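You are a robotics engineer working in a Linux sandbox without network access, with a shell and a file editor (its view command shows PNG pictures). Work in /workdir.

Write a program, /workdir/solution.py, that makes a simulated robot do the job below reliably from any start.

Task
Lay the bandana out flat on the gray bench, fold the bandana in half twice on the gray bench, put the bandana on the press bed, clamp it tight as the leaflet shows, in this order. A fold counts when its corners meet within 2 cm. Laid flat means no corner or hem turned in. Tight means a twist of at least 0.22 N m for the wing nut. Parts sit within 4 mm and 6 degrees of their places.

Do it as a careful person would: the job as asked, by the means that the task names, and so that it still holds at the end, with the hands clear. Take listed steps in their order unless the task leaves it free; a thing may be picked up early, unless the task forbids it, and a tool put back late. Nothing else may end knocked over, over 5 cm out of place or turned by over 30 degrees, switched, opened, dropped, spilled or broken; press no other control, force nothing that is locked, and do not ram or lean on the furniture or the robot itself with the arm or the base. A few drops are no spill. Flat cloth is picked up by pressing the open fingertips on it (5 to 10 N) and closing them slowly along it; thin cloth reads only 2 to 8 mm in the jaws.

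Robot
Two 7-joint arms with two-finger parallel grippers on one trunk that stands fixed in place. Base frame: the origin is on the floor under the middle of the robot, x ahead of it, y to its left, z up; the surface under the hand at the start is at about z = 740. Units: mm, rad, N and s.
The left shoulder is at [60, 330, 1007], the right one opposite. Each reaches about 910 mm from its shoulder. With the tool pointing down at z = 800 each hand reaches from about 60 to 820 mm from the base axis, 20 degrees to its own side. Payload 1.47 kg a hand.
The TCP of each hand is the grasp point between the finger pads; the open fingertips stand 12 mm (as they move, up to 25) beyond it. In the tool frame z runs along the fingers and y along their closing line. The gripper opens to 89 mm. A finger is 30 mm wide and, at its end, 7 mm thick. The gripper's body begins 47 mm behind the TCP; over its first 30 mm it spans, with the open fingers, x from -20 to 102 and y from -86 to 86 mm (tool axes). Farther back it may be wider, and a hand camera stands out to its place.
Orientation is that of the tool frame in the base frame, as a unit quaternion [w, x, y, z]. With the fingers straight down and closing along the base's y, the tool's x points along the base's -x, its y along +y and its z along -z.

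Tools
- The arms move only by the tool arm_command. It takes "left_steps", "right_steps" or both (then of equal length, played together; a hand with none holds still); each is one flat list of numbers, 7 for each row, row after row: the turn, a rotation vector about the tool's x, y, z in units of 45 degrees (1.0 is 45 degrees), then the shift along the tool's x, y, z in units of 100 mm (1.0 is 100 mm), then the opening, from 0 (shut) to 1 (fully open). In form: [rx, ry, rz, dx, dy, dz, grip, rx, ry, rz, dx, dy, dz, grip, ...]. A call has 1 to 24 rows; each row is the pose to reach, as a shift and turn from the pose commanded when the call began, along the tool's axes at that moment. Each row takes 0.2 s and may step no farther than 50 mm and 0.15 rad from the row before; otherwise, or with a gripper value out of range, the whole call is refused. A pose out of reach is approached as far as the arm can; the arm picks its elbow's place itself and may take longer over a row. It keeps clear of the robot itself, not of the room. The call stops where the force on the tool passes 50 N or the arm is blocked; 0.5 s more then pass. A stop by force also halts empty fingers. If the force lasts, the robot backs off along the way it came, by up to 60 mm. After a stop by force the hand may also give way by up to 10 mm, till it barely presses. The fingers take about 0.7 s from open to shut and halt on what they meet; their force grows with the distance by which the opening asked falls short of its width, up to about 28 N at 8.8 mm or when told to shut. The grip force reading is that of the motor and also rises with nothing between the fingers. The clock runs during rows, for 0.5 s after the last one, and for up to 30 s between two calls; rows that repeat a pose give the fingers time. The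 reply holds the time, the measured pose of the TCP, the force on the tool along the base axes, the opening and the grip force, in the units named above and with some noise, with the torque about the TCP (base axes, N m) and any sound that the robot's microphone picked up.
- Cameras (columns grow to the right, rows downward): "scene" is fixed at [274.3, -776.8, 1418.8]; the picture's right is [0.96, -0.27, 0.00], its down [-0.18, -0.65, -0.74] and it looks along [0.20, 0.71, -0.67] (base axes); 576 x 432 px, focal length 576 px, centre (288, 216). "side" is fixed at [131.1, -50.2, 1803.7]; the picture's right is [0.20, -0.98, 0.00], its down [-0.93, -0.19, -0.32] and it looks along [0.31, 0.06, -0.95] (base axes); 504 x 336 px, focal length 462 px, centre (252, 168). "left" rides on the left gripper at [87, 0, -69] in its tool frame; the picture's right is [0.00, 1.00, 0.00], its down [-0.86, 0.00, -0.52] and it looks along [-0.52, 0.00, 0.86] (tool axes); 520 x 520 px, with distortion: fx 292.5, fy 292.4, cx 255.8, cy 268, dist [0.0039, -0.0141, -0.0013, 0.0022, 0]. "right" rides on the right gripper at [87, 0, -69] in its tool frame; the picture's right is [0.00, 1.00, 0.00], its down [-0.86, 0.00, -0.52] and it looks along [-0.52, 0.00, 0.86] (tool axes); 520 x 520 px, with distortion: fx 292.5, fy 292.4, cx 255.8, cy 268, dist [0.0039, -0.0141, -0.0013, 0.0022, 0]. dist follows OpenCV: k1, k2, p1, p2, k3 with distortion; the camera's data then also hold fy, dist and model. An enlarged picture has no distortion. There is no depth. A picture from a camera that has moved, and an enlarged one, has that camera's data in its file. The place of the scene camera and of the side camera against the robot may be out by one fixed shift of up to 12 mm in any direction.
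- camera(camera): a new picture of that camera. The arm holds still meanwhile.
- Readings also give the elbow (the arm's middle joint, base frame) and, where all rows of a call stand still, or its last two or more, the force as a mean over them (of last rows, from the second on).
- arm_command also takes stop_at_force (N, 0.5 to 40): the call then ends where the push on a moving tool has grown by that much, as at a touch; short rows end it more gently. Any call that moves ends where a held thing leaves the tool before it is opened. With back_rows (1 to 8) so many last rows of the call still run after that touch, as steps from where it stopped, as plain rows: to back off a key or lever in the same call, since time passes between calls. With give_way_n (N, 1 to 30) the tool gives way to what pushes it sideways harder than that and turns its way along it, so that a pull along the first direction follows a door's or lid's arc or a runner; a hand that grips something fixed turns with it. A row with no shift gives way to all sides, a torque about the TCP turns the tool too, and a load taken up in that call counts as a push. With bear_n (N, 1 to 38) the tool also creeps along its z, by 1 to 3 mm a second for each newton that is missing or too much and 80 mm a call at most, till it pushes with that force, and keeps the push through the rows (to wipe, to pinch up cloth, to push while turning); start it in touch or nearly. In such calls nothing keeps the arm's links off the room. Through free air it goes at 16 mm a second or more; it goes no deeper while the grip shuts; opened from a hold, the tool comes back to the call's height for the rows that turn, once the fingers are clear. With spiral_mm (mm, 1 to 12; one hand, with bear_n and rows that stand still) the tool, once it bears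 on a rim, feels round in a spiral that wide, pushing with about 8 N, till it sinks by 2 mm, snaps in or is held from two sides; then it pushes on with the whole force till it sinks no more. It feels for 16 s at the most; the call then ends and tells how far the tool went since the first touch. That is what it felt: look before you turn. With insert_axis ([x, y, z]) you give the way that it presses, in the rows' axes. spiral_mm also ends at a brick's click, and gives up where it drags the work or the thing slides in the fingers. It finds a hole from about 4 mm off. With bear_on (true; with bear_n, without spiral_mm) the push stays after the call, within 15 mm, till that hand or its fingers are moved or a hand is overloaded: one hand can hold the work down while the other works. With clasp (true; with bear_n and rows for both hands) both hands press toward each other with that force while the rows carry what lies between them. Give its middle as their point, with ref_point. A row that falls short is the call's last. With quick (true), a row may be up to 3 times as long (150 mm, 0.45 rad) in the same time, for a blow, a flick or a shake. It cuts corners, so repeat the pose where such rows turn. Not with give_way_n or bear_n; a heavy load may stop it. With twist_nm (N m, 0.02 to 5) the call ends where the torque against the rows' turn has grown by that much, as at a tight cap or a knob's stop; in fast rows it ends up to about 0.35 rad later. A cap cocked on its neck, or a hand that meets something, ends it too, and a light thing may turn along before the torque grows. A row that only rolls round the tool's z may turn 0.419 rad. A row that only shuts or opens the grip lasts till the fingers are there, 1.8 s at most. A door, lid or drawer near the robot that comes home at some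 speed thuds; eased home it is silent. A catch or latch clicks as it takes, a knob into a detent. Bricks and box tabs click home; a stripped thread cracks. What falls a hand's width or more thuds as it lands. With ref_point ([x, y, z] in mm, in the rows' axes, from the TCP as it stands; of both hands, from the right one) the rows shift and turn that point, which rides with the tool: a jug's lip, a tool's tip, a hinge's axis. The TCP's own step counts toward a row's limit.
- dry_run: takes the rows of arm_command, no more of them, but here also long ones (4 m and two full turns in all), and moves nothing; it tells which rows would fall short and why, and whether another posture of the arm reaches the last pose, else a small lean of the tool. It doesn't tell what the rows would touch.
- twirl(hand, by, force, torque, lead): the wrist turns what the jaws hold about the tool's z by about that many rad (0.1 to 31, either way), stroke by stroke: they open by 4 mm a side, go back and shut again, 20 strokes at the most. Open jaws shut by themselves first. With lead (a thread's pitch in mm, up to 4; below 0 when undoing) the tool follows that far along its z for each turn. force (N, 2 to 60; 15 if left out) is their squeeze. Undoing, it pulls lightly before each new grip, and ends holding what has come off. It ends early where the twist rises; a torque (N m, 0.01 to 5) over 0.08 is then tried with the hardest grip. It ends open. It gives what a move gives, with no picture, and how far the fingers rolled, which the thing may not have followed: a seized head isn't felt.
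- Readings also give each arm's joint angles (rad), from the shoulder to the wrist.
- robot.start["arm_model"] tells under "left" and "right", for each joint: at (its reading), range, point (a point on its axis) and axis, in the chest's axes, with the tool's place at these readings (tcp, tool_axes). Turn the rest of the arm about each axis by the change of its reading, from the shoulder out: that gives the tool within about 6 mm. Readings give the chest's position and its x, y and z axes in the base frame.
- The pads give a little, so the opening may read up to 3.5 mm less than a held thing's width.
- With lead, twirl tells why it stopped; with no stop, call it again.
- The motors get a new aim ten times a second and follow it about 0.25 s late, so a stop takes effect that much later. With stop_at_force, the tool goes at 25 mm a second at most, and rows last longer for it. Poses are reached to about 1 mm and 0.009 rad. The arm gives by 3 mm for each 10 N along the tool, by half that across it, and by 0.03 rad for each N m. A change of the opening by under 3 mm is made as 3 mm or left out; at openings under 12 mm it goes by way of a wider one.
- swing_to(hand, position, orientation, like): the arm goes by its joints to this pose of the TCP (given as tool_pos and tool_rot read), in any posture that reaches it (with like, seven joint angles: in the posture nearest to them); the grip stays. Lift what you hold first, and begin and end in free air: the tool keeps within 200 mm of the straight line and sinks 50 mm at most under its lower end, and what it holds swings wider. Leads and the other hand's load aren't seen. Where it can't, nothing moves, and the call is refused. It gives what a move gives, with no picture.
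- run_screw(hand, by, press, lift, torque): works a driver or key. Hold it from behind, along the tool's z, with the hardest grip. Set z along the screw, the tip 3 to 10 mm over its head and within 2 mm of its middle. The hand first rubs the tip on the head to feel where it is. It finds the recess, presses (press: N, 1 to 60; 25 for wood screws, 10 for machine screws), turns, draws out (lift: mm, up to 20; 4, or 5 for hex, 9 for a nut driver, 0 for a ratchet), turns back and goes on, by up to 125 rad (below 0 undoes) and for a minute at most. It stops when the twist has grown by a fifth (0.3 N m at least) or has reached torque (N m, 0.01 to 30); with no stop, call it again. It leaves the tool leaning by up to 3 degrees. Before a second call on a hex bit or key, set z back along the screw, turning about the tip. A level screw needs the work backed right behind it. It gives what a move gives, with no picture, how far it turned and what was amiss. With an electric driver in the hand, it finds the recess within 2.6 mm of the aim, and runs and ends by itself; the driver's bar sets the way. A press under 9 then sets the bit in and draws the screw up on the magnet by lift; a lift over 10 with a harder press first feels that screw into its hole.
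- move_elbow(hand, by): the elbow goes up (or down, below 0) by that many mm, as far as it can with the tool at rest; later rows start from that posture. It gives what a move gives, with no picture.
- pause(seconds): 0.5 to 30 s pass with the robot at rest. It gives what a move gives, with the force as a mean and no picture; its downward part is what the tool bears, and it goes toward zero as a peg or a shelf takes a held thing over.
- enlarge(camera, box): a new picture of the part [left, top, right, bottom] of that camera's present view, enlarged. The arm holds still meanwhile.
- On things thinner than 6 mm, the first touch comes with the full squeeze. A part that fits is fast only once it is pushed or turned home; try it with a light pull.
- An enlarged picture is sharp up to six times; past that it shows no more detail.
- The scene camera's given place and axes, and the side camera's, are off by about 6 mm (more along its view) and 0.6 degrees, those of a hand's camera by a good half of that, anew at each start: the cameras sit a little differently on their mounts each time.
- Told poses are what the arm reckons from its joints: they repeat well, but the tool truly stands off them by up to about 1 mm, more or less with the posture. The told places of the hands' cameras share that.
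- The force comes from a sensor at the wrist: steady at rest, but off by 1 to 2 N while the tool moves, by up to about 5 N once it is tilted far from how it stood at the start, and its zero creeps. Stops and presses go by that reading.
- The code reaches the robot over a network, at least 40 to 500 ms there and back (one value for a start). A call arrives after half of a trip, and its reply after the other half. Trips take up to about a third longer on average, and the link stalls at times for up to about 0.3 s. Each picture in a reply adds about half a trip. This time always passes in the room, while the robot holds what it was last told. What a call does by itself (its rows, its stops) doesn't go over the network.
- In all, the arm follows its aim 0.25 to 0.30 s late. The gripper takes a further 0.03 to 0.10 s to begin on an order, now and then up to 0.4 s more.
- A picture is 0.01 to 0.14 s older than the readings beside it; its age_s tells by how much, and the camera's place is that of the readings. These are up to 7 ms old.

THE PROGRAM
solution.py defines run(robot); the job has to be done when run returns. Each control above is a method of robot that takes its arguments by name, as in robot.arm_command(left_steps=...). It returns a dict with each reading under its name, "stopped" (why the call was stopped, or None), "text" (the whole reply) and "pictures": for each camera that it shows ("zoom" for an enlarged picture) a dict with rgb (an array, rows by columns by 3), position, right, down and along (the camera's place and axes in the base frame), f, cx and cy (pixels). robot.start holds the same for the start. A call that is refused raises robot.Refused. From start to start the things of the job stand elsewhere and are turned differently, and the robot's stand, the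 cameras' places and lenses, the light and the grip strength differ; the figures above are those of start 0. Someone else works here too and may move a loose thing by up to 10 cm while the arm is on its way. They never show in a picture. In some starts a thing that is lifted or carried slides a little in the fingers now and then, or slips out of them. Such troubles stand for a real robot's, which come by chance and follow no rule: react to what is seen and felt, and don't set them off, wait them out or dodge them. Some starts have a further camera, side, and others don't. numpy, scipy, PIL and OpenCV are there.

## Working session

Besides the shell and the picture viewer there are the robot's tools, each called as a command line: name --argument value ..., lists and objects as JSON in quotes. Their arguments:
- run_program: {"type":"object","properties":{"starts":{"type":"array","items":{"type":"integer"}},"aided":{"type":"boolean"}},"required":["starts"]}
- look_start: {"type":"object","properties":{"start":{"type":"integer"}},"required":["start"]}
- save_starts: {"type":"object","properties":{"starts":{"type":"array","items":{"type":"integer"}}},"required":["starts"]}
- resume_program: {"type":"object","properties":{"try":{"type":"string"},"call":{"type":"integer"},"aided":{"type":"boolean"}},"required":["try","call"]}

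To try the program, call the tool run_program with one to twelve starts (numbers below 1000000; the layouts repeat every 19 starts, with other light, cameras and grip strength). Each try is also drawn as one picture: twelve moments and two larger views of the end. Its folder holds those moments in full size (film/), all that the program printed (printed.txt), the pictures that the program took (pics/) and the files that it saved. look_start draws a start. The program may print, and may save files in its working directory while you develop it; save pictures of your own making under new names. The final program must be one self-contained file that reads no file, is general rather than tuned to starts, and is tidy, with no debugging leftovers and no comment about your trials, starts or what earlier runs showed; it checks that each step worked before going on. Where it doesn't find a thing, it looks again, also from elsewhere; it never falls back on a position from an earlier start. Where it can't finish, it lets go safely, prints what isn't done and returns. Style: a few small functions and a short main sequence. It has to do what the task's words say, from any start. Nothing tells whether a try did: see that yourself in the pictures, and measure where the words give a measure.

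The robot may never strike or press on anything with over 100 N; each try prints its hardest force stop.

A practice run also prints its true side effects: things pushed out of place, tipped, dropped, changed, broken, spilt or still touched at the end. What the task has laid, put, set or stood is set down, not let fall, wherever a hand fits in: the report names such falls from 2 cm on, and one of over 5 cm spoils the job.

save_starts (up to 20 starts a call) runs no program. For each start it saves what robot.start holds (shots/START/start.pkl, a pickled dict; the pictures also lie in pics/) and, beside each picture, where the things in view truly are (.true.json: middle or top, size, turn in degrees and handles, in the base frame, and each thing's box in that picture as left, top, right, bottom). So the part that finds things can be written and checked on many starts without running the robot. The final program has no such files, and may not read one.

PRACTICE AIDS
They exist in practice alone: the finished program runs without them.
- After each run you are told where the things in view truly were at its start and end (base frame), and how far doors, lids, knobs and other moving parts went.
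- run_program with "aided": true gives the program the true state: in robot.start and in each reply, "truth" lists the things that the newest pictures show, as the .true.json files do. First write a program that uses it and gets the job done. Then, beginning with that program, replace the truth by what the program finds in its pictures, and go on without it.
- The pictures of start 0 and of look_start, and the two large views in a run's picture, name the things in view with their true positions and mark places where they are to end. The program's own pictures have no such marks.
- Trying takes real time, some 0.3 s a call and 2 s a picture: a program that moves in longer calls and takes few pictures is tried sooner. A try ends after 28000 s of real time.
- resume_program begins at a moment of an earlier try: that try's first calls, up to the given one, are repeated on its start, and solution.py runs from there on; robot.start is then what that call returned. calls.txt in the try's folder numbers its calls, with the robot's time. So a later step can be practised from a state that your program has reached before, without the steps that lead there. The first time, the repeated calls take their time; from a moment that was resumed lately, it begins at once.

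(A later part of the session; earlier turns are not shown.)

```bash
cd /workdir; sed -n 270,358p src/c_cloth.py
```

```text
def drag_out(yard, sheet):
    """Draws a heap out by a point that sticks out of it."""
    arms = yard.arms
    for c in sorted(corners_of(sheet.outline), key=lambda c: -norm(c.xy - sheet.middle) - 20 * c.score):
        xy = c.xy + 24 * c.inward
        grips = [pose(xy, BENCH, y, 44) for y in yaws_along(arms, 'left', xy, heading(c.inward))]
        for grip in sorted(grips, key=lambda p: abs(p[3] - 200)):
            if yard.has_room('left', grip):
                return trail(yard, 'left') if pinch(arms, {'left': grip}, sheet.middle) else let_go(arms, ['left'])
    gather(yard, 'left', sheet)


def gather(yard, h, sheet):
    """Takes the cloth by its middle, wherever it lies, and brings it to the free bench."""
    xy = sheet.outline.mean(0)
    if pinch(yard.arms, {h: pose(xy, BENCH, 90 * SIDE[h], 60)}, xy + [1, 0], yard.floor(xy)):
        return trail(yard, h)
    let_go(yard.arms, [h])


def side_by_side(middle, span, direction, z, yaws):
    return {h: pose(middle + SIDE[h] * span / 2 * way(direction), z, yaws[h], 0) for h in HANDS}


def leads_away(places, centre):
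    """Whether cloth held at a left and a right place keeps its face up when it is drawn away from the robot."""
    return (np.mean(places, axis=0) - centre) @ way(heading(places[0] - places[1]) - 90) > -15


def grips_for(yard, places, ridges, centre, opening=44):
    """Poses for pinching two places at once, with the most room between the arms; None if there is too little."""
    arms, options = yard.arms, []
    for order in ((0, 1), (1, 0)):
        direction = nearest(heading(places[order[0]] - places[order[1]]), 90, 360)
        if not -25 < direction < 205:
            continue
        choices = [[pose(places[k], BENCH, y, opening) for y in yaws_along(arms, h, places[k], ridges[k])
                    if abs(y - direction + 90 - 180 * SIDE[h]) < 160] for h, k in zip(HANDS, order)]
        for left, right in ((a, b) for a in choices[0] for b in choices[1]):
            if yard.has_room('left', left) and yard.has_room('right', right):
                grips = {'left': left, 'right': right}
                outward = (way(right[3]) - way(left[3])) @ unit(left[:2] - right[:2])
                lean = sum(abs(arms.chain[h].leaning(p)[4:6]) @ [3, 20] for h, p in grips.items())
                gap = arms.gap(grips)
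                options.append((min(gap, 60) + 10 * outward - lean + 30 * leads_away([left[:2], right[:2]], centre), gap, grips))
    options = [o for o in options if o[1] > 5]
    return max(options, key=lambda o: o[0])[2] if options else None


def spread(yard, grips, centre):
    """Pinches two places, pulls the cloth taut between them and lays it down."""
    arms = yard.arms
    if not pinch(arms, grips, centre):
        return let_go(arms, HANDS)
    line = grips['left'][:2] - grips['right'][:2]
    middle, span, direction = (grips['left'][:2] + grips['right'][:2]) / 2, norm(line), nearest(heading(line), 90, 360)
    ahead = np.array([1 if leads_away([grips[h][:2] for h in HANDS], centre) else -1, 0])
    yaws = {h: SIDE[h] * min([90, 270], key=lambda y: abs(SIDE[h] * y - 90 - grips[h][3] + direction)) for h in HANDS}
    hang, high = yard.middle - 60 * ahead, BENCH + 365
    legs = [side_by_side(middle + (hang - middle) * k, span - 15, direction + (90 - direction) * k, BENCH + 60 + (high - BENCH - 60) * k,
                         {h: grips[h][3] + (yaws[h] - grips[h][3]) * k for h in HANDS}) for k in (0, 0.33, 0.67, 1)]
    log('gaps', [round(arms.gap(l)) for l in legs], yaws, ahead)
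    arms.travel(*legs)
    arms.travel(side_by_side(hang, 430, 90, high, yaws), stop_at_force=1.5)
    span = norm(arms.at['left'][:2] - arms.at['right'][:2]) - 4
    log('span', span)
    shake(arms, side_by_side(hang, span - 8, 90, high, yaws))
    held = holding(arms, HANDS)
    if len(held) < 2:
        arms.travel({h: yard.rest(h) for h in HANDS if h not in held})
        return held and trail(yard, held[0])
    lay_down(yard, span, yaws, ahead[0])


def lay_down(yard, span, yaws, sign):
    """Draws the hanging cloth out over the bench, away from the robot or toward it, and smooths the pinches out."""
    arms, skew = yard.arms, np.degrees(np.arccos(min(1, 340 / span)))
    first = max(yard.edge - 50, 205) if sign > 0 else yard.far
    length = abs((yard.far if sign > 0 else yard.near) - first) - 32 - span / 2 * np.sin(np.radians(skew))

    def at(x, z, grip=0.0, lean=0.0):
        poses = side_by_side(np.array([first + sign * x, yard.middle[1]]), span, 90 - skew * np.clip(x / length * 1.3 - 0.3, 0, 1), BENCH + z, yaws)
        return {h: but(p, grip=grip, roll=lean * sign * way(p[3] + 90)[0]) for h, p in poses.items()}
    high = min(330, length + 20)
    arms.travel(at(0, high), at(0, high - 15), at(0, high - 30), at(20, high - 70), at(high - 110, 65), at(length - 27, 22, 0, 28), at(length - 45, 4, 0, 28), at(length - 45, 3), step=28)
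    z = np.mean([arms.at[h][2] for h in HANDS]) - BENCH
    arms.play([at(length - 45 + 45 * k, z, 50 * k) for k in np.linspace(0, 1, 7)], bear_n=3)
    arms.travel({h: but(arms.at[h], dz=130) for h in HANDS})
```

```bash
cd /workdir; cat src/d_see.py src/f_main.py src/z_debug.py; cat e.py; cat t5.py fake.py patch.py
```

```text
# ---------------------------------------------------------------- seeing the parts

def circle(diameter):
    return diameter / 2 * np.exp(2j * np.pi * np.linspace(0, 1, 49))


def mirrored(*points):
    line = np.array([complex(x, y) for x, y in points])
    return [line, line.conj()]


LYING = [*mirrored((-7.5, 8), (-5.6, 13), (5, 18.9), (8.4, 18.2), (9.9, 16.6), (9.7, 12), (8.4, 10.8), (1, 7.2)),
         *mirrored((-10.5, 0), (-10.5, 8), (1, 8), (1, 0))]
STANDING = [circle(16), circle(9), *mirrored((1.6, 7.5), (1.6, 20), (-1.6, 20), (-1.6, 7.5))]
LEANING = [*(0.85 * line.real + 1j * line.imag for line in LYING[:2]), *mirrored((-9, 8), (1, 8), (4, 5.6), (5.2, 0)),
           *(0.53 * ring.real - 9 + 1j * ring.imag for ring in (circle(16), circle(9)))]
TOPPLED = [circle(16), circle(8), *mirrored((0, 8), (0, 13), (5, 19))]
WASHER = [circle(23), circle(8.8)]
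# Outlines from above, as lines in the complex plane; a lying nut's wings point along the real axis.
SHAPES = {'stud': [[circle(6), circle(8)]], 'post': [[circle(15.6), circle(6.6)]], 'hole': [[circle(8.2), circle(9.4)]],
          'collar': [[circle(21), circle(8.4)]], 'washer': [WASHER], 'puck': [[circle(36.4), circle(13.6)]],
          'plate': [mirrored((-153, 0), (-153, 13), (-61, 13), (0, 63), (61, 13), (153, 13), (153, 0))],
          'bar': [mirrored((-156, 0), (-156, 14), (156, 14), (156, 0))], 'nut': [LYING, STANDING, TOPPLED, LEANING],
          'wings': [STANDING]}
TURNS = {'nut': range(0, 360, 6), 'wings': range(0, 180, 4), 'plate': range(-90, 90, 2), 'bar': range(-90, 90, 2)}


def edge_field(plan, blur):
    """Direction of the edges, as a doubled angle, and how distinct they are."""
    smooth = cv2.GaussianBlur(np.log(plan.rgb.clip(0, 255) + 20), (0, 0), blur)
    slope = cv2.Sobel(smooth, cv2.CV_32F, 1, 0) + 1j * cv2.Sobel(smooth, cv2.CV_32F, 0, 1)
    power, inside = (abs(slope) ** 2).sum(axis=2), morph(plan.seen, cv2.MORPH_ERODE, 11)
    field = -(slope ** 2).sum(axis=2) / (power + 12 * np.median(power[inside]) + 1e-3) * inside
    return np.float32(np.dstack([field.real, field.imag]))


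def stencil(lines, factor):
    half = int(max(abs(line).max() for line in lines) * abs(factor)) + 2
    kernel, total = np.zeros((2 * half + 1, 2 * half + 1), complex), 0
    for line in lines:
        steps = np.diff(line * factor)
        points = (line[:-1] * factor + steps * np.linspace(0, 1, 200)[:, None]) + half * (1 + 1j)
        np.add.at(kernel, (np.int32(points.imag + 0.5), np.int32(points.real + 0.5)), steps ** 2 / abs(steps) / 200)
        total += abs(steps).sum()
    return np.float32(np.dstack([kernel.real, kernel.imag]) / total)


class Match:
    """The best fit of a kind of part in a plan."""

    def __init__(self, plan, kind, allowed=1.0, sizes=(1.0,)):
        field, self.score = edge_field(plan, 0.5 + 0.25 * plan.scale), -1.0
        for shape in SHAPES[kind]:
            for angle in TURNS.get(kind, [0]):
                for size in sizes:
                    kernel = stencil(shape, plan.scale * size * np.exp(1j * np.radians(angle)))
                    padded = cv2.copyMakeBorder(field, *4 * [len(kernel) // 2], cv2.BORDER_CONSTANT)
                    scores = cv2.GaussianBlur(cv2.matchTemplate(padded, kernel, cv2.TM_CCORR), (0, 0), 0.25 * plan.scale) * allowed
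                    scores *= 0.85 if shape is TOPPLED else 1
                    _, score, _, pixel = cv2.minMaxLoc(scores)
                    if score > self.score:
                        self.score, self.xy, self.shape, self.angle, self.size = score, plan.xy(pixel), shape, angle, size

    def is_post(self, plan):
        """The board's empty posts are round too, but smaller than a washer and without a nut's dark hole."""
        reach = np.linalg.norm(plan.grid - self.xy, axis=2)
        if self.shape is WASHER:
            return Match(plan, 'post', reach < 3, (0.96, 1.0, 1.04)).score > self.score
        return self.shape is TOPPLED and np.percentile(plan.light[reach < 6], 15) > 0.75 * np.median(plan.light[(reach > 10) & (reach < 16)])


# ---------------------------------------------------------------- the job

def stand_down(arms):
    """Lowers what a hand may still hold till it rests, lets go and lifts the hand clear."""
    for h in HANDS:
        try:
            if holding(arms, [h]) and arms.at[h][6] == 0:
                arms.touch(h, max(arms.at[h][2] - BENCH - 3, 1), 4, 5)
            let_go(arms, [h], min(arms.width[h] + 25, WIDE))
        except (Trouble, arms.robot.Refused) as reason:
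            print('The %s hand could not be cleared: %s' % (h, reason))


def run(robot):
    arms = Arms(robot)
    left_to_do = 'laying the bandana flat, folding it, putting it on the bed, clamping it'
    try:
        shop = persist(set_up, arms)
        persist(fold_bandana, Yard(arms, shop.goal(None)), tries=6)
        log('CLOTH DONE')
        left_to_do = 'clamping the bandana'
        build_press(shop)
        shop.hop('right', shop.rest('right'), 880)
        print('The bandana is folded and clamped.')
    except (Missing, Trouble, robot.Refused) as reason:
        print('Not done: %s (%s).' % (left_to_do, reason))
        stand_down(arms)

# ---- debug layer
import time as _t, pickle as _pk, traceback as _tb
np.set_printoptions(precision=1, suppress=True, linewidth=200)
def log(*a):
    with open('log.txt', 'a') as f: print(*a, file=f)
class Spy:
    def __init__(s, r): s.r = r; s.start = r.start; s.Refused = r.Refused; s.n = 0; s.capped = 0; s.truth = r.start.get('truth') or []; s.t0 = _t.time()
    def __getattr__(s, name):
        def call(**kw):
            try: r = getattr(s.r, name)(**kw)
            except s.r.Refused as e:
                log('REFUSED', name, e); raise
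            s.n += 1
            if _t.time() - s.t0 > CAP and not getattr(s, 'capped', 0): s.capped = 1; raise SystemError('time cap')
            hs = [h for h in HANDS if h + '_steps' in kw or kw.get('hand') == h]
            if r.get('pictures'):
                s.truth = r.get('truth') or []
                p = list(r['pictures'].values())[0]
                ok, jpg = cv2.imencode('.png', p['rgb'])
                _pk.dump(({**p, 'rgb': None}, s.truth, kw, jpg.tobytes() if False else None), open('p%03d.pkl' % s.n, 'wb'))
                cv2.imwrite('p%03d.png' % s.n, p['rgb'][..., ::-1])
                c = s.thing('bandana')
                log(s.n, 'pic', kw['camera'][0], )
            elif 'clock' in r:
                extra = [l for l in r['text'].split('\n') if not l.startswith(('left_', 'right_', 'chest', 'clock', 'left joints', 'right joints'))]
                opt = {k: v for k, v in kw.items() if k not in ('left_steps', 'right_steps', 'position', 'orientation', 'like', 'hand')}
                log(s.n, name[:5], r['clock'], '%ds' % (_t.time() - s.t0), opt or '', *[f"{h[0]}{r[h+'_tool_pos']} F{r[h+'_wrist_force']} T{r[h+'_torque'][2]} w{r[h+'_width']} q{np.round(r[h+'_joint angles'],1)[[1,2,6]]} e{int(r[h+'_elbow'][2])}" for h in hs], ' | '.join(extra)[:200])
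            return r
        return call
    def thing(s, name): return [t for t in s.truth if t['name'] == name]
DEBUG_CLOTH = True
CAP = 1500
def dump(name, img): cv2.imwrite(name + '.png', np.clip(img, 0, 255).astype(np.uint8)[..., ::-1])
def show_cloth(yard, sheet, found=(), grips=None, tag='c'):
    plan, spy, outline = sheet.plan, yard.arms.robot, sheet.outline
    im = np.ascontiguousarray(plan.rgb.clip(0, 255).astype(np.uint8)); px = lambda p: tuple(np.int32(np.round((np.array(p[:2]) - plan.origin) * plan.scale)).tolist())
    for p in outline[::3]: cv2.circle(im, px(p), 0, (0, 0, 255), -1)
    for c in found:
        cv2.circle(im, px(c.xy), 5, (0, 255, 0), 1); cv2.putText(im, '%.1f' % c.score, px(c.xy - 22 * c.inward - [12, -4]), 0, 0.6, (0, 255, 0), 2)
    for h, p in (grips or {}).items(): cv2.line(im, px(p[:2] - 15 * way(p[3])), px(p[:2] + 15 * way(p[3])), (255, 0, 255), 3); cv2.putText(im, h[0], px(p[:2] - 40 * way(p[3])), 0, 0.7, (255, 0, 255), 2)
    t = spy.thing('bandana')
    for k, p in enumerate(t[0]['own_corners'] if t else []):
        q = plan.picture.on_level(plan.picture.pixel(p), plan.z)
        cv2.circle(im, px(q), 3, (255, 0, 0), -1); cv2.putText(im, str(k), px(q + [5, 5]), 0, 0.5, (255, 0, 0), 1)
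    cv2.putText(im, '%s %.2f' % (getattr(yard, 'how', ''), area(outline) / CLOTH ** 2), (400, 560), 0, 1, (255, 255, 0), 2); yard.how = ''; dump('%s%03d' % (tag, spy.n), im[70:-70, 70:-70])
    _pk.dump((outline, t), open('%s%03d.pkl' % (tag, spy.n), 'wb'))
MODEL = {'left': {'at': [1.24826, -0.57561, -0.84317, 2.17608, -0.42534, 1.38771, -2.56773], 'range': [[-3.05433, 3.05433], [-2.02458, 2.05949], [-3.05433, 3.05433], [-0.05236, 3.15905], [-3.05433, 3.05433], [-1.65806, 3.10669], [-3.05433, 3.05433]], 'point': [[60.0, 330.0, 0.0], [60.0, 330.0, 0.0], [9.5, 481.3, 245.8], [55.9, 465.9, 264.8], [366.9, 302.9, 272.7], [366.9, 302.9, 272.7], [430.8, 261.5, 175.9]], 'axis': [[0.0, 0.0, -1.0], [0.9485, 0.3169, 0.0], [0.1725, -0.5163, -0.8389], [0.4323, 0.8049, -0.4065], [-0.826, 0.5343, 0.1796], [0.543, 0.8397, -0.0006], [-0.0018, 0.0019, 1.0]], 'slides': [False, False, False, False, False, False, False], 'tcp': [431.1, 261.2, 26.1], 'tool_axes': [[-1.0, 0.0002, -0.0018], [0.0002, 1.0, -0.0019], [0.0018, -0.0019, -1.0]]}, 'right': {'at': [0.97442, -0.18151, -0.45326, 1.96524, -0.08133, 1.34094, -2.59618], 'range': [[-3.05433, 3.05433], [-2.02458, 2.05949], [-3.05433, 3.05433], [-0.05236, 3.15905], [-3.05433, 3.05433], [-1.65806, 3.10669], [-3.05433, 3.05433]], 'point': [[60.0, -330.0, 0.0], [60.0, -330.0, 0.0], [30.3, -373.7, 288.2], [75.4, -348.3, 296.7], [378.7, -171.3, 293.8], [378.7, -171.3, 293.8], [443.6, -131.8, 196.8]], 'axis': [[0.0, 0.0, 1.0], [-0.8273, 0.5617, 0.0], [-0.1014, -0.1493, 0.9836], [-0.5019, 0.8613, 0.079], [0.832, 0.5058, -0.2281], [-0.5195, 0.8545, -0.0001], [-0.0002, -0.0003, -1.0]], 'slides': [False, False, False, False, False, False, False], 'tcp': [443.6, -131.8, 47.0], 'tool_axes': [[-1.0, -0.0009, 0.0002], [-0.0009, 1.0, -0.0003], [-0.0002, -0.0003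, -1.0]]}}
real_run = run
def run(robot):
    if 'arm_model' not in robot.start: robot.start['arm_model'] = MODEL
    try: job(Spy(robot))
    except Exception: log(_tb.format_exc()); print('exception, see log')
def resumed(robot):
    arms = Arms(robot)
    p = arms.at['left']; cam = p[:3] + axes(p) @ LENS
    press = np.array([cam[0] + 15, cam[1] - 310])
    yard = Yard(arms, press); log('press', press)
    return arms, yard
def corner_log(tag, spy):
    t = spy.thing('bandana')
    if t:
        c = np.array(t[0]['own_corners']); d = np.linalg.norm(c[:, None] - c[None], axis=2)
        log('CORNERS', tag, np.int32(c).tolist(), 'd01 %.0f d23 %.0f d03 %.0f d12 %.0f max %.0f top %.0f open %.2f' % (d[0, 1], d[2, 3], d[0, 3], d[1, 2], d.max(), t[0]['top_z'], t[0]['lies_open']), np.int32(t[0]['centre']))
STARTS = {0: [431, 261], 1: [446, 346], 2: [438, 468], 3: [403, 229], 4: [389, 366], 5: [427, 414], 6: [427, 425], 7: [430, 444], 8: [412, 491], 9: [436, 470], 10: [391, 248], 11: [484, 371], 12: [487, 400], 13: [472, 362], 14: [476, 242], 15: [396, 239], 16: [483, 420], 17: [503, 266], 18: [366, 282]}
def which(robot): return min(STARTS, key=lambda i: norm(np.array(STARTS[i]) - robot.start['left_tool_pos'][:2]))
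def truth_log(spy, name):
    log('TRUTH', name, [(t['centre'], t['yaw'], t['tilt']) for t in spy.thing(name)])
def clear_cloth(arms, press):
    yard = Yard(arms, press); xy = yard.look().outline.mean(0)
    arms.travel({'left': yard.rest('left')})
    arms.go('right', pose(xy, 900, -180, WIDE), pose(xy, 830, -180, WIDE)); arms.touch('right', 95, 8, 4); arms.grip('right', 0, 0)
    arms.go('right', pose(xy, 1150, -180, 0), pose(press + [-20, -290], 1150, -180, 0), pose(press + [-20, -290], 780, -180, 0), pose(press + [-20, -290], 780, -180, WIDE))
    arms.grip('right', WIDE, WIDE); arms.go('right', but(arms.at['right'], z=950))
def begin(robot):
    arms = Arms(robot)
    for h in HANDS: arms.swing(h, pose((420, 300 * SIDE[h]), 1050, 180 * SIDE[h], WIDE))
    press, ang = find_press(arms); log('press', press, ang)
    return arms, press, ang
CAP = 3150
def forced(yard, inset):
    k = which(yard.arms.robot)
    if getattr(yard, 'was_forced', 0) >= (2 if k in (18, 1) else 1): return False
    yard.was_forced = getattr(yard, 'was_forced', 0) + 1; log('FORCED', inset); return True
def job(robot):
    if which(robot) in (17, 18, 0, 1, 4, 6):
        arms = Arms(robot); shop = persist(set_up, arms); yard = Yard(arms, shop.goal(None))
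        persist(fold_bandana, yard, tries=6); log('CLOTH DONE')
        gather(yard, 'right', yard.look_at_bed()); yard.was_forced = 0
        persist(fold_bandana, yard, tries=6); log('CLOTH DONE')
        return
    arms = Arms(robot); shop = persist(set_up, arms); clear_cloth(arms, shop.press)
    arms.travel({'right': shop.rest('right')})
    closer, stand_up, state = shop.closer, shop.stand_up, {'flip': 0 if which(robot) in (14,) else 1}
    def closer2(h, kind, *a, **k):
        m = closer(h, kind, *a, **k)
        if m and kind == 'nut' and state['flip'] and (m.shape is LYING or m.shape is LEANING): m.angle += 180; log('FLIPPED')
        if m and kind == 'nut': truth_log(robot, 'wing nut')
        return m
    def stand_up2(nut, yaw):
        state['flip'] = 0; stand_up(nut, yaw)
    shop.closer, shop.stand_up = closer2, stand_up2
    build_press(shop); shop.hop('right', shop.rest('right'), 880); log('ENDED')
# offline smoke test of the cloth policy with recorded outlines
import glob, pickle, os, random, numpy as np, traceback
os.makedirs('/tmp/smoke',exist_ok=True); import sys; sys.path.insert(0,'/workdir')
import solution as S, fake
os.chdir('/tmp/smoke')
class F(fake.Fake):
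    def arm_command(s, **kw):
        r=super().arm_command(**kw)
        for h in ('left','right'):
            if r[h+'_width']<0.1: s.r[h+'_width']=r[h+'_width']=3.0
        r['stopped']=None
        return r
S.forced=lambda *a:random.random()<0.5
S.show_cloth=lambda *a,**k:None; S.corner_log=lambda *a:None
files=sorted(glob.glob('/workdir/runs/037_start19/c*.pkl')+glob.glob('/workdir/runs/037_start38/c*.pkl')+glob.glob('/workdir/runs/03[4-9]_start*/c*.pkl'))
print(len(files))
outs=[pickle.load(open(f,'rb'))[0] for f in files]
press=np.array([433.,-335])
outs=[o-o.mean(0)+[450,-25] for o in outs]
random.seed(1)
import cv2
d=pickle.load(open('/workdir/runs/040_start57/p170.pkl','rb'))[0]; d['rgb']=cv2.imread('/workdir/runs/040_start57/p170.png'); PL=S.Plan(S.Picture(d),(430,-25),320)
for trial in range(3):
    rob=F(0); rob.start.setdefault('arm_model',S.MODEL)
    arms=S.Arms(rob); 
    for h in S.HANDS: arms.swing(h,S.pose((420,300*S.SIDE[h]),1050,180*S.SIDE[h],89))
    yard=S.Yard(arms,press); yard.edge=213; yard.near=240; yard.far=680
    def look():
        arms.travel({'left': S.view_pose(yard.middle, 520, 180), 'right': yard.rest('right')}); return S.Sheet(random.choice(outs),PL)
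    yard.look=look
    big=[o for o in outs if S.area(o)>0.9*330**2]
    q=[o for o in outs if S.Sheet(o,PL).is_quarter(335,13,1,14)] if trial==0 else q
    yard.look_at_bed=lambda: S.Sheet((lambda o:o-o.mean(0)+press+np.random.randn(2)*25)(random.choice(q)),PL)
    for name,f in (('flat',lambda:S.lay_flat(yard)),('f2',lambda:S.fold_again(yard,S.Sheet(random.choice(big)*[1,.5]+[0,-80],PL),335)),('down',lambda:S.stand_down(arms)),('bed',lambda:S.put_on_bed(yard,S.Sheet(random.choice(q),PL),335)),('all',lambda:S.fold_bandana(yard))):
        try: f(); print(trial,name,'ok')
        except (S.Trouble,S.Missing) as e: print(trial,name,'trouble',e)
        except Exception: traceback.print_exc()
# kinematic stand-in for the robot, to check motion code offline
import pickle, numpy as np
from scipy.spatial.transform import Rotation as Rot
class Fake:
    class Refused(Exception): pass
    def __init__(s, i=0):
        s.start = pickle.load(open(f'/workdir/shots/{i}/start.pkl','rb')); s.r = {k:v for k,v in s.start.items() if k!='pictures'}; s.r['pictures']={}; s.trace=[]
    def arm_command(s, **kw):
        for h in ('left','right'):
            if h+'_steps' not in kw: continue
            rows=np.array(kw[h+'_steps']).reshape(-1,7); assert 1<=len(rows)<=24
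            k=3 if kw.get('quick') else 1
            d=np.diff(np.vstack([np.zeros(7),rows]),axis=0)
            Rs=Rot.from_rotvec(np.vstack([np.zeros(3),rows[:,:3]*np.pi/4])); da=(Rs[:-1].inv()*Rs[1:]).as_rotvec()
            bad=(np.linalg.norm(da,axis=1)>0.15*k)&~((np.linalg.norm(da[:,:2],axis=1)<1e-3)&(abs(da[:,2])<0.419))
            if np.linalg.norm(d[:,3:6],axis=1).max()>0.5*k or bad.any(): raise s.Refused(f'step {np.linalg.norm(d[:,3:6],axis=1).max()} {np.linalg.norm(da,axis=1).max()}')
            w,x,y,z=s.r[h+'_tool_rot']; R=Rot.from_quat([x,y,z,w])
            s.r[h+'_tool_pos']=list(np.array(s.r[h+'_tool_pos'])+R.apply(rows[-1,3:6]*100)); q=(R*Rs[-1]).as_quat(); s.r[h+'_tool_rot']=[q[3],*q[:3]]; s.r[h+'_width']=rows[-1,6]*89
        s.r['clock']+=len(rows)*.2+.7
        return dict(s.r)
    def swing_to(s, hand, position, orientation, like=None):
        s.r[hand+'_tool_pos']=position; s.r[hand+'_tool_rot']=orientation; return dict(s.r)
    def enlarge(s, camera, box): return {'pictures':{'zoom':s.start['pictures'][camera]},'text':''}
def patch(p):
    class P:
        s=open(p).read()
        def rep(self,a,b):
            assert self.s.count(a)==1,(a,self.s.count(a)); self.s=self.s.replace(a,b)
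        def between(self,a,b,new):
            i=self.s.index(a); j=self.s.index(b,i) if b else len(self.s); self.s=self.s[:i]+new+self.s[j:]
        def save(self): open(p,'w').write(self.s)
    return P()
```

```bash
cd /workdir; sed -n 1,250p src/e_parts.py
```

```text
# ---------------------------------------------------------------- handling the parts

# Width between the jaws, height of the face that is looked at, and how high the fingertips grip over what the part lies on.
PARTS = {'collar': (22, 6, 0), 'plate': (14, 14, 1), 'puck': (38, 18, 2), 'bar': (28, 16, 3), 'washer': (24, 2, -5.5), 'nut': (16, 8, 0.5)}
LONG = ('plate', 'bar')
POSTS = {'collar': 6, 'washer': 8}          # how high the parts board holds them
CORNER = 14.6                               # from the middle of a fingertip to its corner
# Where to look, from the middle of the press: the parts board and all round it, the free bench, and the press.
TILES = [(x, y) for x in (-130, 50, 230) for y in (570, 730, 890)] + [(x, y) for x in (-120, 70) for y in (400, 230, 60, -110)]
WIDE_TILES = [(0, 820), (0, 650), (0, 480), (0, 280), (0, 0)]


def square(xy, z, half):
    return [[xy[0] + a * half, xy[1] + b * half, z] for a in (-1, 1) for b in (-1, 1)]


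def likely(plan, kind):
    """Where a plan has the colour of a kind of part."""
    if kind == 'collar':
        return cv2.blur(plan.light, (25, 25)) < 0.75 * cv2.blur(plan.light, (81, 81))
    if kind in ('washer', 'nut'):
        return plan.seen
    wood = plan.warmth > np.median(plan.warmth[plan.seen]) + 0.15
    return morph(morph(wood, cv2.MORPH_CLOSE, int(25 * plan.scale) | 1), cv2.MORPH_ERODE, int((50 if kind == 'plate' else 8) * plan.scale) | 1)


class Shop:
    """Finds the press's parts and moves them: the left hand fetches them to a spot between the arms, the right one mounts them."""

    def __init__(self, arms, press):
        self.arms, self.press = arms, press
        self.spot = np.array([min(press[0] - 30, 470), press[1] + 260])
        self.studs, self.mounted, self.posts = [], [], []
        self.busy, self.under, self.top = None, 0.0, BED

    def rest(self, h):
        return pose(self.press + [-40, 195 + 455 * SIDE[h]], 900, 135 * SIDE[h] + 45, 40)

    def hop(self, h, goal, clear=820.0):
        """Goes up, across on the robot's side of the leaflet, and down, while the other hand makes room."""
        arms, other = self.arms, HANDS[h == 'left']
        legs = self.route(h, goal, clear)
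        if self.busy != h:
            away = self.route(other, self.rest(other), 880)
            legs = away[:-2] + [{**leg, **away[-1]} for leg in legs]
        self.busy = h
        if not arms.travel(*legs, turn=7):
            raise Trouble('a hand was stopped on its way')
        arms.straighten()

    def route(self, h, goal, clear):
        now, lane = self.arms.at[h], self.press[0] - 10
        z = max(now[2], goal[2], clear)
        legs = [but(now, z=z), but(goal, z=z), goal]
        if abs(now[1] - goal[1]) > 120 or abs(now[3] - goal[3]) > 30 and max(now[0], goal[0]) > lane + 160:
            legs[1:1] = [but(p, xy=[min(p[0], lane), p[1]]) for p in legs[:2]]
        return [{h: p} for p, before in zip(legs, [now + 2] + legs) if norm(p - before) > 1 or p is goal]

    def facing(self, h, xy, z):
        """The yaw from which a hand looks at a place."""
        yaws = (180, 270) if h == 'left' else (-90, -180)
        return min(yaws, key=lambda y: abs(self.arms.chain[h].leaning(pose(xy + 110 * way(y), z, y, 0))[4:6]).sum())

    def closer(self, h, kind, xy, z, yaw=None):
        """Fits a part's outline from straight above; None if it is not there."""
        winged = kind in ('nut', 'wings')
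        for _ in range(3):
            turn = self.facing(h, xy, z + 66) if yaw is None else yaw
            self.hop(h, pose(xy + 87 * way(turn), z + 66, turn, 40), 845 if xy[1] < self.press[1] + 120 else 0)
            plan = Plan(self.arms.close_up(h, square(xy, z, 32), 0), xy, 38, z, 3 if winged else 6)
            match = Match(plan, kind, sizes=(0.955, 1.005) if winged else (0.96, 1.0, 1.04, 1.08))
            log('CLOSER', h, kind, '%.2f' % match.score, match.xy, 'off %.1f' % norm(match.xy - xy), match.angle, [s is match.shape for s in SHAPES[kind]].index(True), match.size)
            if match.score < (0.36 if winged else 0.55) or match.is_post(plan):
                return None
            if match.shape is TOPPLED:
                match = max(Match(plan, 'wings', sizes=(0.955, 1.005, 1.05)), match, key=lambda m: m.score * (0.95 if m.shape is TOPPLED else 1))
                log('REMATCH', match.shape is STANDING, '%.2f' % match.score)
            match.plan, match.z = plan, z
            if norm(match.xy - xy) < (11 if winged else 7) or yaw is not None:
                return match
            xy = match.xy

    def calibrate(self, h, kind, xy, z):
        """Looks at a round thing from opposite sides, which shows how the camera sits on the hand; returns the thing."""
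        for _ in range(3):
            views = [self.closer(h, kind, xy, z, yaw * SIDE[h]) for yaw in ((90, 270) if h == 'left' else (270, 90))]
            if all(views) and norm(views[0].xy - views[1].xy) < 24:
                xy = (views[0].xy + views[1].xy) / 2
                self.arms.lens_shift[h] += self.arms.rot[h].T @ np.r_[xy - views[1].xy, 0]
                log('CALIBRATED', h, xy, self.arms.lens_shift[h])
                views[1].xy = xy
                return views[1]
        raise Trouble('a camera could not be checked')

    def calibrate_left(self):
        """The left camera measures the cloth, so its height is checked too, by how large a collar looks."""
        collar = self.search('collar', self.press + [-85, 685])[1]
        size = Match(self.calibrate('left', 'collar', collar.xy, collar.z).plan, 'collar', sizes=np.arange(0.94, 1.2, 0.01)).size
        self.arms.lens_shift['left'][2] += np.clip(120 * (1 - 1.07 / size), -7, 7)
        log('HEIGHT', size, self.arms.lens_shift['left'])

    def examine(self, h, kind, xy, angle=0.0, floor=BENCH):
        """A close look at a part that lies about here; a long part is placed by its two holes."""
        z = floor + PARTS[kind][1]
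        if kind not in LONG:
            return self.closer(h, kind, xy, z)
        ends = []
        for s in (-1, 1):
            ends.append(self.closer(h, 'hole', xy + s * STUDS_APART / 2 * way(angle), z))
            if not ends[-1]:
                return None
        if abs(norm(ends[1].xy - ends[0].xy) - STUDS_APART) < 5:
            ends[0].xy, ends[0].angle = (ends[0].xy + ends[1].xy) / 2, heading(ends[1].xy - ends[0].xy)
            return ends[0]

    def scan(self, h, kind, xy):
        """Looks for a part round a place."""
        long, rel = kind in LONG, xy - self.press
        floor = BENCH + ((4 if kind == 'nut' else 12) if rel[1] > 480 else 0 if rel[1] > 120 else 16)
        z, half = floor + PARTS[kind][1], 280 if long else 125
        self.hop(h, view_pose(xy, 430, 270 * SIDE[h], 40) if long else view_pose(xy, 330, self.facing(h, xy, 960), 40))
        plan = Plan(self.arms.close_up(h, square(xy, z, half - 5), 0), xy, half, z, 0.4 if long else 1.6)
        x, y = np.moveaxis(plan.grid - self.press, 2, 0)
        allowed = likely(plan, kind) & (x > -212) & ((x < 185) | (y > 480) | (y < 0))
        for place in self.mounted * (not long):
            allowed &= np.linalg.norm(plan.grid - place, axis=2) > 22
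        for _ in range(5 if kind in ('washer', 'nut') else 3):
            match = Match(plan, kind, allowed)
            log('TILE', kind, rel, '%.2f' % match.score, match.xy, match.angle)
            if match.score < (0.3 if kind == 'nut' else 0.36):
                return None
            detail = plan if long else Plan(self.arms.close_up(h, square(match.xy, z, 30), 0), match.xy, 34, z, 3)
            check = match if long else Match(detail, kind, sizes=(1.0, 1.06) if kind == 'washer' else (1.0,))
            log('CHECK', '%.2f' % check.score)
            if check.score > (0.38 if kind == 'nut' else 0.48) and not check.is_post(detail):
                return self.examine(h, kind, match.xy, match.angle, floor)
            allowed &= np.linalg.norm(plan.grid - match.xy, axis=2) > 15

    def search(self, kind, hint):
        """Looks for a part where it is expected and then ever farther off; returns the hand that found it, and the part."""
        tiles = sorted(self.press + (WIDE_TILES if kind in LONG else TILES), key=lambda xy: norm(xy - hint))
        for xy in [np.clip(hint, self.press + [-130, -110], self.press + [230 if hint[1] > self.press[1] + 560 else 70, 890]), *tiles, *tiles[:4]]:
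            h = HANDS[int(xy[1] < self.press[1] + 200)]
            part = self.scan(h, kind, xy)
            if part:
                return h, part
        raise Missing('no %s is to be seen' % kind)

    def free_grip(self, h, kind, part, tried):
        """The place and yaw at which the open fingers find the most room beside a part."""
        arms, width = self.arms, 44 if kind == 'nut' else PARTS[kind][0]
        if kind in LONG:
            return pose(part.xy, part.z, nearest(part.angle, 180 * SIDE[h]), width + 14)
        plan, (low, high), options = part.plan, arms.yaw_range(h, part.xy), []
        clutter = abs(np.log(plan.light / np.median(plan.light[plan.seen]))) * 0.7 + abs(plan.warmth - np.median(plan.warmth[plan.seen]))
        finger = np.array([[a, s * (width / 2 + b)] for a in np.linspace(-16, 16, 9) for b in (2, 7, 13) for s in (-1, 1)])
        usual = 270 if part.xy[0] > self.press[0] + 130 and kind == 'nut' else 180
        for yaw in (y * SIDE[h] for y in range(90, 315, 15) if low < y * SIDE[h] < high):
            p = pose(part.xy, part.z, yaw, width + 12)
            index = plan.index(part.xy + finger @ [way(yaw), way(yaw + 90)])
            cost = 20 * np.maximum(clutter[index] * plan.seen[index] - 0.3, 0).mean() + abs(arms.chain[h].leaning(p)[5]) / 3
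            options.append((cost + abs(abs(yaw) - usual) / 150 + sum(abs(nearest(yaw, y) - y) < 40 for y in tried), p))
        return min(options, key=lambda o: o[0])[1]

    def pick(self, h, kind, grip, height=20.0, post=0.0):
        """Feels for what the part lies on, grips it and lifts it."""
        arms, (width, _, over) = self.arms, PARTS[kind]
        grip = arms.chain[h].leaning(grip)
        upright, aslant = way(abs(grip[4]))
        self.hop(h, but(grip, dz=height), grip[2] + 45)
        arms.touch(h, height + 35, step=2.5)
        floor = arms.at[h][2] - CORNER * aslant + rise(grip[6]) * upright - 1
        post *= floor > BENCH + 5
        p = but(grip, z=floor + max(post + over, 0) + CORNER * aslant + 0.7 - rise(width) * upright)
        arms.play([{h: but(p, grip=w)} for w in (grip[6], grip[6], grip[6] - 5, grip[6] - 10, 0, 0)])
        log('PICK', h, kind, 'floor %.1f' % floor, arms.at[h], arms.width[h], arms.force[h])
        self.check_hold(h, kind)
        self.under = arms.at[h][2] + 0.1 * arms.force[h][2] - floor - post + PARTS[kind][1] * (kind == 'plate')
        if post:
            self.posts.append(np.r_[grip[:2] - CORNER * axes(grip)[:2, 0] * (aslant > 0), floor + post])
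        arms.go(h, but(arms.at[h], dz=10), but(arms.at[h], dz=16 if kind == 'nut' else 36), step=13)
        self.check_hold(h, kind)
        if kind == 'nut' and arms.force[h][2] < -2.2:
            self.mounted.append(grip[:2])
            self.let_off(h, 18)
            raise Trouble('what was gripped is too heavy for a nut')

    def check_hold(self, h, kind):
        width = self.arms.width[h]
        if not (9 < width < 44 or abs(width - 3.2) < 0.7 if kind == 'nut' else abs(width - PARTS[kind][0]) < 3):
            raise Trouble('the %s is not in the hand' % kind)

    def let_off(self, h, depth=0.0):
        """Lowers whatever the hand holds till it stands, and lets go."""
        arms = self.arms
        if depth and arms.width[h] > 1:
            arms.touch(h, depth, step=2.5)
        width, p = arms.width[h], arms.at[h]
        arms.play([{h: but(p, grip=width + more, dz=dz)} for more, dz in ((4, 0), (12, 0), (12, 0), (12, 10), (12, 40))])

    def carry(self, h, place, yaw):
        """Takes what the hand holds to a place, low but clear of the studs or the parts board, and sets it down."""
        (low, high), y = self.arms.yaw_range(h, place), self.arms.at[h][1] - self.press[1]
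        clear = STUD_TOP + 30 if y < 120 else BENCH + 30 if y > 470 else BENCH
        self.hop(h, pose(place, BENCH + self.under + 12, np.clip(yaw, low + 10, high - 10), 0), clear + self.under)
        self.let_off(h, 30)

    def stand_up(self, nut, yaw):
        """Takes a lying nut by its wing tips and tips the hand till the nut stands."""
        arms, upright = self.arms, pose(self.spot, BENCH + 60, 70, 0)
        self.pick('left', 'nut', pose(nut.xy + 9 * way(nut.angle), nut.z, yaw, 50), 5)
        arms.go('left', but(arms.at['left'], z=upright[2]), upright, but(upright, tilt=-72), but(upright, tilt=-72, z=BENCH + 32), turn=7)
        self.let_off('left', 22)
        arms.go('left', but(upright, dz=30, grip=arms.at['left'][6]), turn=7)

    def bring(self, kind, hint, place, tried):
        """Finds a part and sets it down at a place on the free bench, a nut standing."""
        h, part = self.search(kind, hint)
        grip = self.free_grip(h, kind, part, tried)
        tried.append(grip[3])
        self.pick(h, kind, grip, post=POSTS.get(kind, 0) * (len(tried) == 1))
        self.carry(h, place, 180 * SIDE[h] if kind in LONG else grip[3] + (nearest(-70 - part.angle, 0, 360) if kind == 'nut' else 0))
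        nut = kind == 'nut' and self.examine('left', kind, place)
        if nut and nut.shape is not STANDING:
            low, high = self.arms.yaw_range('left', nut.xy)
            yaw = nearest(nut.angle + 180, (low + high) / 2, 360)
            if low < yaw < high:
                self.stand_up(nut, yaw)

    def recover(self, kind):
        """Sets down what a hand may still hold; returns where that hand is."""
        arms, h = self.arms, self.busy
        try:
            self.check_hold(h, kind)
            if arms.at[h][6] > 0:
                raise Trouble('the hand is open')
            self.carry(h, self.spot if arms.at[h][1] < self.press[1] + 120 else arms.at[h][:2], arms.at[h][3])
        except Trouble:
            self.let_off(h)
        return arms.at[h][:2].copy()

    def find_studs(self):
        """Looks at both studs anew, as the press shifts easily."""
        for anew in (False, True):
            views = [self.closer('right', 'stud', xy, STUD_TOP) for xy in (persist(find_press, self.arms) if anew else self.studs)]
            if all(views) and abs(norm(views[0].xy - views[1].xy) - STUDS_APART) < 2:
                self.studs = [view.xy for view in views]
            if any(views):
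```

```bash
cd /workdir; sed -n 250,480p src/e_parts.py
```

```text
            if any(views):
                break
        log('STUDS', self.studs)

    def goal(self, end):
        return np.mean(self.studs, axis=0) if end is None else self.studs[end]

    def sits(self, kind, end, seat):
        """Whether a part is in its place on the press: rings are looked at, the rest is felt and pressed home."""
        if end is not None:
            ring = self.closer('right', kind, self.goal(end), seat + PARTS[kind][1])
            return bool(ring) and norm(ring.xy - self.goal(end)) < 3
        top = seat + PARTS[kind][1] * (2 if kind == 'plate' else 1)
        self.hop('right', pose(self.goal(end) + [15 * (kind == 'puck'), 0], top + 25, -90, 0), 860)
        self.arms.touch('right', 32, 10)
        log('FELT', kind, top, self.arms.at['right'][2])
        self.top = self.arms.at['right'][2]
        return -5 < self.top - top < (9 if kind == 'plate' else 3.5)

    def fit(self, kind, hint, end=None, seat=None, place=None, there=False):
        """Has a part brought and, given a seat, mounts it on a stud or between them; after a miss or a slip it starts over."""
        place, hint, tried, upset = self.spot if place is None else place, self.press + hint, [], False
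        for _ in range(16):
            try:
                if upset:
                    hint, upset = self.recover(kind), False
                    there = norm(hint - place) < 25
                    if seat and hint[1] < self.press[1] + 120 and self.sits(kind, end, seat):
                        break
                if kind == 'washer':
                    reach_over(self, hint, end, seat, tried)
                else:
                    if not there:
                        self.bring(kind, hint, place, tried)
                    if not seat:
                        return
                    there, hint = False, place
                    part = self.examine('right', kind, place, floor=BENCH + 3 * (kind == 'nut'))
                    if not part or kind == 'nut' and part.shape is not STANDING:
                        continue
                    (start_nut if kind == 'nut' else slip_on)(self, kind, part, end, seat)
                if kind == 'nut' or self.sits(kind, end, seat):
                    break
                log('NOT SITTING')
                self.find_studs()
                hint = self.goal(end)
            except Trouble as trouble:
                log('RECOVER', trouble, self.busy, self.arms.at[self.busy], self.arms.width[self.busy])
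                upset = True
        else:
            raise Missing('the %s could not be mounted' % kind)
        self.mounted.append(self.goal(end))
        if kind != 'nut':
            self.find_studs()



# ---------------------------------------------------------------- building the press

PECKS = [np.zeros(2)] * 2 + [radius * way(angle + 45 * radius) for radius in (1, 2) for angle in (0, 180, 90, 270)]


def lower_on(shop, h, kind, aim, top, seat):
    """Lowers the held part over its pins, pecking round for the hole, and lets go."""
    arms = shop.arms
    for k, offset in enumerate(PECKS):
        shop.hop(h, but(aim, xy=aim[:2] + offset, z=top + shop.under + 3, yaw=aim[3] + 0.25 * (k % 3 - 1) * (k > 1)), 0 if k else STUD_TOP + shop.under + 8)
        force, torque = arms.force[h], arms.torque[h]
        stuck = arms.touch(h, 9, 4 if kind == 'washer' else 6, 1.5)
        stuck = stuck or kind in LONG and (norm((arms.torque[h] - torque)[:2]) > 0.13 or norm(arms.force[h] - force) > 2)
        log('PECK', kind, k, stuck, arms.at[h][:2] - aim[:2], '%.1f' % (arms.at[h][2] - shop.under - top), arms.force[h] - force, (arms.torque[h] - torque).round(2).tolist(), arms.width[h])
        shop.check_hold(h, kind)
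        if stuck and (kind in LONG or arms.at[h][2] - shop.under > top - 4):
            continue
        if kind != 'washer':
            if not arms.touch(h, max(arms.at[h][2] - shop.under - seat - 4, 0.5), 6, 4.0):
                arms.touch(h, 9, 8, 1.5)
            log('SEAT', kind, '%.1f %.1f' % (seat, arms.at[h][2] - shop.under), arms.force[h], arms.torque[h], arms.width[h])
            shop.check_hold(h, kind)
        if kind == 'washer' or arms.at[h][2] - shop.under < seat + 10:
            return shop.let_off(h)
    raise Trouble('the %s does not go on' % kind)


def slip_on(shop, kind, part, end, seat):
    """The right hand picks a part up and mounts it; the plate's peg is gripped lengthwise, so that the plate cannot see-saw."""
    across = 90 * (kind == 'plate')
    yaw = heading(shop.studs[1] - shop.studs[0]) - 180 + across if end is None else -90
    shop.pick('right', kind, pose(part.xy, part.z, nearest(part.angle + across, yaw) if kind in LONG else yaw, PARTS[kind][0] + 10), 18 if across else 3)
    lower_on(shop, 'right', kind, pose(shop.goal(end), 0, yaw, 0), seat + 14 if kind == 'puck' else STUD_TOP, seat)


def slanted(arms, xy, z, grip):
    """The pose in which the left hand points far out from its shoulder and has the low corners of its fingers at this place."""
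    p = pose(xy, z, heading(xy - arms.chain['left'].shoulder[:2]) + 180, grip, -48)
    return but(p, xyz=p[:3] + CORNER * axes(p)[:, 0])


def lift_washer(shop, h, part, tried):
    """A washer that lies flat bears only the lightest squeeze; it is taken back to a post, or nearer to one."""
    arms, grip = shop.arms, shop.free_grip(h, 'washer', part, tried[-2:])
    opening, post = (23.4, 22.7)[len(tried) % 2], shop.posts[-1] if h == 'left' and shop.posts else np.r_[shop.spot, BENCH]
    tried.append(grip[3])
    shop.hop(h, but(grip, dz=8, grip=29), grip[2] + 45)
    arms.touch(h, 45, step=2)
    arms.play([{h: but(arms.at[h], grip=w)} for w in 4 * [29] + 3 * [opening]], bear_n=5)
    arms.go(h, but(arms.at[h], dz=8), step=4)
    log('SOFT', h, opening, arms.width[h], arms.reply[h + '_finger_force'])
    if arms.width[h] > opening + 0.2:
        shop.hop(h, pose(post, post[2] + 8, grip[3], opening), max(arms.at[h][2] + 18, 775))
        arms.go(h, but(arms.at[h], z=post[2] + 0.5), step=2)
    arms.grip(h, 29, 29)


def reach_over(shop, hint, end, seat, tried):
    """Washers are too thin to be handed on, so the left hand takes one from its post to the stud, aiming by eye."""
    arms, stud = shop.arms, shop.goal(end)
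    h, part = shop.search('washer', hint)
    post = next((p[2] - BENCH - 8 for p in shop.posts if norm(p[:2] - part.xy) < 4), 0 if tried else POSTS['washer'])
    if h == 'right' or not post:
        lift_washer(shop, h, part, tried)
        raise Trouble('the washer was not on a post')
    tried.append(180)
    arms.go('left', but(arms.at['left'], z=840))
    arms.swing('left', slanted(arms, part.xy, 820, 34))
    shop.pick('left', 'washer', slanted(arms, part.xy, part.z, 34), 5, post)
    held = stud - 24 * unit(stud - arms.chain['left'].shoulder[:2])
    for xy, z in ((shop.press + [0, 260], 860), (held, 860)):
        arms.swing('left', slanted(arms, xy, z, 0))
        shop.check_hold('left', 'washer')
    arms.go('left', but(arms.at['left'], z=STUD_TOP + shop.under + 10))
    z = arms.at['left'][2] - shop.under + 2
    picture = arms.close_up('left', square(held, z, 18) + square(stud, STUD_TOP, 10), 0)
    ring, pin = Match(Plan(picture, held, 20, z, 6), 'washer', sizes=(0.96, 1, 1.04)), Match(Plan(picture, stud, 12, STUD_TOP, 6), 'stud', sizes=(0.96, 1.04))
    log('AIM', '%.2f %.2f' % (ring.score, pin.score), ring.xy - held, pin.xy - stud, ring.size, arms.at['left'])
    shift = pin.xy - ring.xy if min(ring.score, pin.score) > 0.4 else stud - held
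    lower_on(shop, 'left', 'washer', but(arms.at['left'], xy=arms.at['left'][:2] + shift), STUD_TOP, seat)
    arms.go('left', but(arms.at['left'], z=880))
    arms.swing('left', slanted(arms, shop.press + [0, 260], 880, 40))
    arms.swing('left', shop.rest('left'))


def turn_nut(arms, strokes, torque, step, sinking):
    """Turns the nut between the open fingers by half turns; tells whether its twist reached the torque."""
    turn, back = [(0, 1, 0, 22), (0, 1, 0, 0), (180, step, 0, 0)], [(0, 1, sinking, 22), (0, 1, 0, 48), (-180, 23, 0, 48)]
    for k in range(strokes):
        if not (arms.twist('right', turn + back, twist_nm=torque) if step > 20 else arms.twist('right', turn, twist_nm=torque) and arms.twist('right', back)):
            log('STOPPED', k, arms.at['right'], arms.force['right'], arms.torque['right'].round(3).tolist(), arms.width['right'], arms.reply['stopped'])
            break
    else:
        k = None
    arms.play([{'right': but(arms.at['right'], grip=w, dz=dz)} for w, dz in ((max(22, arms.at['right'][6]), 0), (48, 0), (48, 0), (48, 35))])
    return k is not None


def tip_over(shop):
    """Sets the held nut down on the free bench and pushes it over with a finger."""
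    arms = shop.arms
    shop.hop('right', pose(shop.spot, BENCH + shop.under + 12, -110, 0), STUD_TOP + shop.under + 10)
    arms.touch('right', 30, step=2.5)
    p = but(arms.at['right'], grip=60)
    arms.grip('right', 22, 60, 60)
    arms.go('right', but(p, xy=p[:2] + 40 * way(p[3] + 90)), step=8)


def start_nut(shop, kind, nut, end, seat):
    """Picks a standing nut up, starts it on a stud and runs it down to just over its seat."""
    arms = shop.arms
    shop.pick('right', kind, pose(nut.xy, nut.z, nearest(nut.angle + 90, -110), 28), 12)
    shop.hop('right', pose(shop.goal(end), STUD_TOP + shop.under + 3, -40, 0), STUD_TOP + shop.under + 10)
    met = arms.touch('right', 14, 3, 1.0)
    log('NUT touch', met, arms.at['right'], shop.under, arms.force['right'])
    shop.check_hold('right', kind)
    if not met:
        tip_over(shop)
        raise Trouble('the nut stood on its wings')
    arms.twist('right', [(0, 1, 0, 0)] * 4 + [(250, 15, 0, 0)], bear_n=4, twist_nm=0.15)
    log('NUT first', arms.at['right'], arms.force['right'], arms.torque['right'], arms.reply['stopped'])
    shop.check_hold('right', kind)
    if arms.at['right'][2] - shop.under > STUD_TOP - 4:
        raise Trouble('the nut does not go on')
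    arms.twist('right', [(0, 1, -1, 22), (0, 1, 0, 48), (-180, 23, 0, 48)])
    turn_nut(arms, int((STUD_TOP - 8 - seat) / PITCH * 2), 0.12, 23, PITCH / 2)


def tighten(shop, end, seat, torque):
    """Looks how a nut's wings stand, and turns it on till it resists with a torque."""
    nut = shop.closer('right', 'wings', shop.goal(end), seat + 12)
    if not nut or norm(nut.xy - shop.goal(end)) > 6:
        raise Trouble('a nut is not on its stud')
    grip = pose((nut.xy + shop.goal(end)) / 2, seat + 2.5, nearest(nut.angle + 90, -110), 48)
    shop.hop('right', grip, 860)
    if not turn_nut(shop.arms, 14, torque, 9, 0):
        raise Trouble('a nut does not get tight')


def set_up(arms):
    """Finds the press and its studs, and checks how the cameras sit on the hands."""
    for h in HANDS:
        arms.swing(h, pose((420, 300 * SIDE[h]), 1050, 180 * SIDE[h], WIDE))
    studs = persist(find_press, arms)
    shop = Shop(arms, np.mean(studs, axis=0))
    shop.studs = [persist(shop.calibrate, 'right', 'stud', xy, STUD_TOP).xy for xy in studs]
    persist(shop.calibrate_left)
    arms.go('left', but(arms.at['left'], z=900))
    shop.busy = None
    return shop


def build_press(shop):
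    """Collars, plate, puck, bar, washers and nuts, in the leaflet's order; the nuts are tightened in turn."""
    press = shop.press
    shop.find_studs()
    shop.fit('plate', [0, 615])
    for end in (0, 1):
        shop.fit('collar', [0, 685], end, BED, press + [-130, 180])
    shop.fit('plate', [0, 260], None, BED + 7, there=True)
    shop.fit('puck', [-125, 555], None, shop.top - 14)
    shop.fit('bar', [0, 750], None, shop.top + 0.5)
    for end in (0, 1):
        shop.fit('washer', [115, 555], end, shop.top)
    shop.sits('bar', None, shop.top - 16)
    seat = shop.top + 2
    for end, hint in enumerate(([-130, 650], [230, 650])):
        shop.fit('nut', hint, end, seat)
    for end, torque in ((1, 0.1), (0, 0.3), (1, 0.3), (0, 0.3)):
        persist(tighten, shop, end, seat, torque)
```

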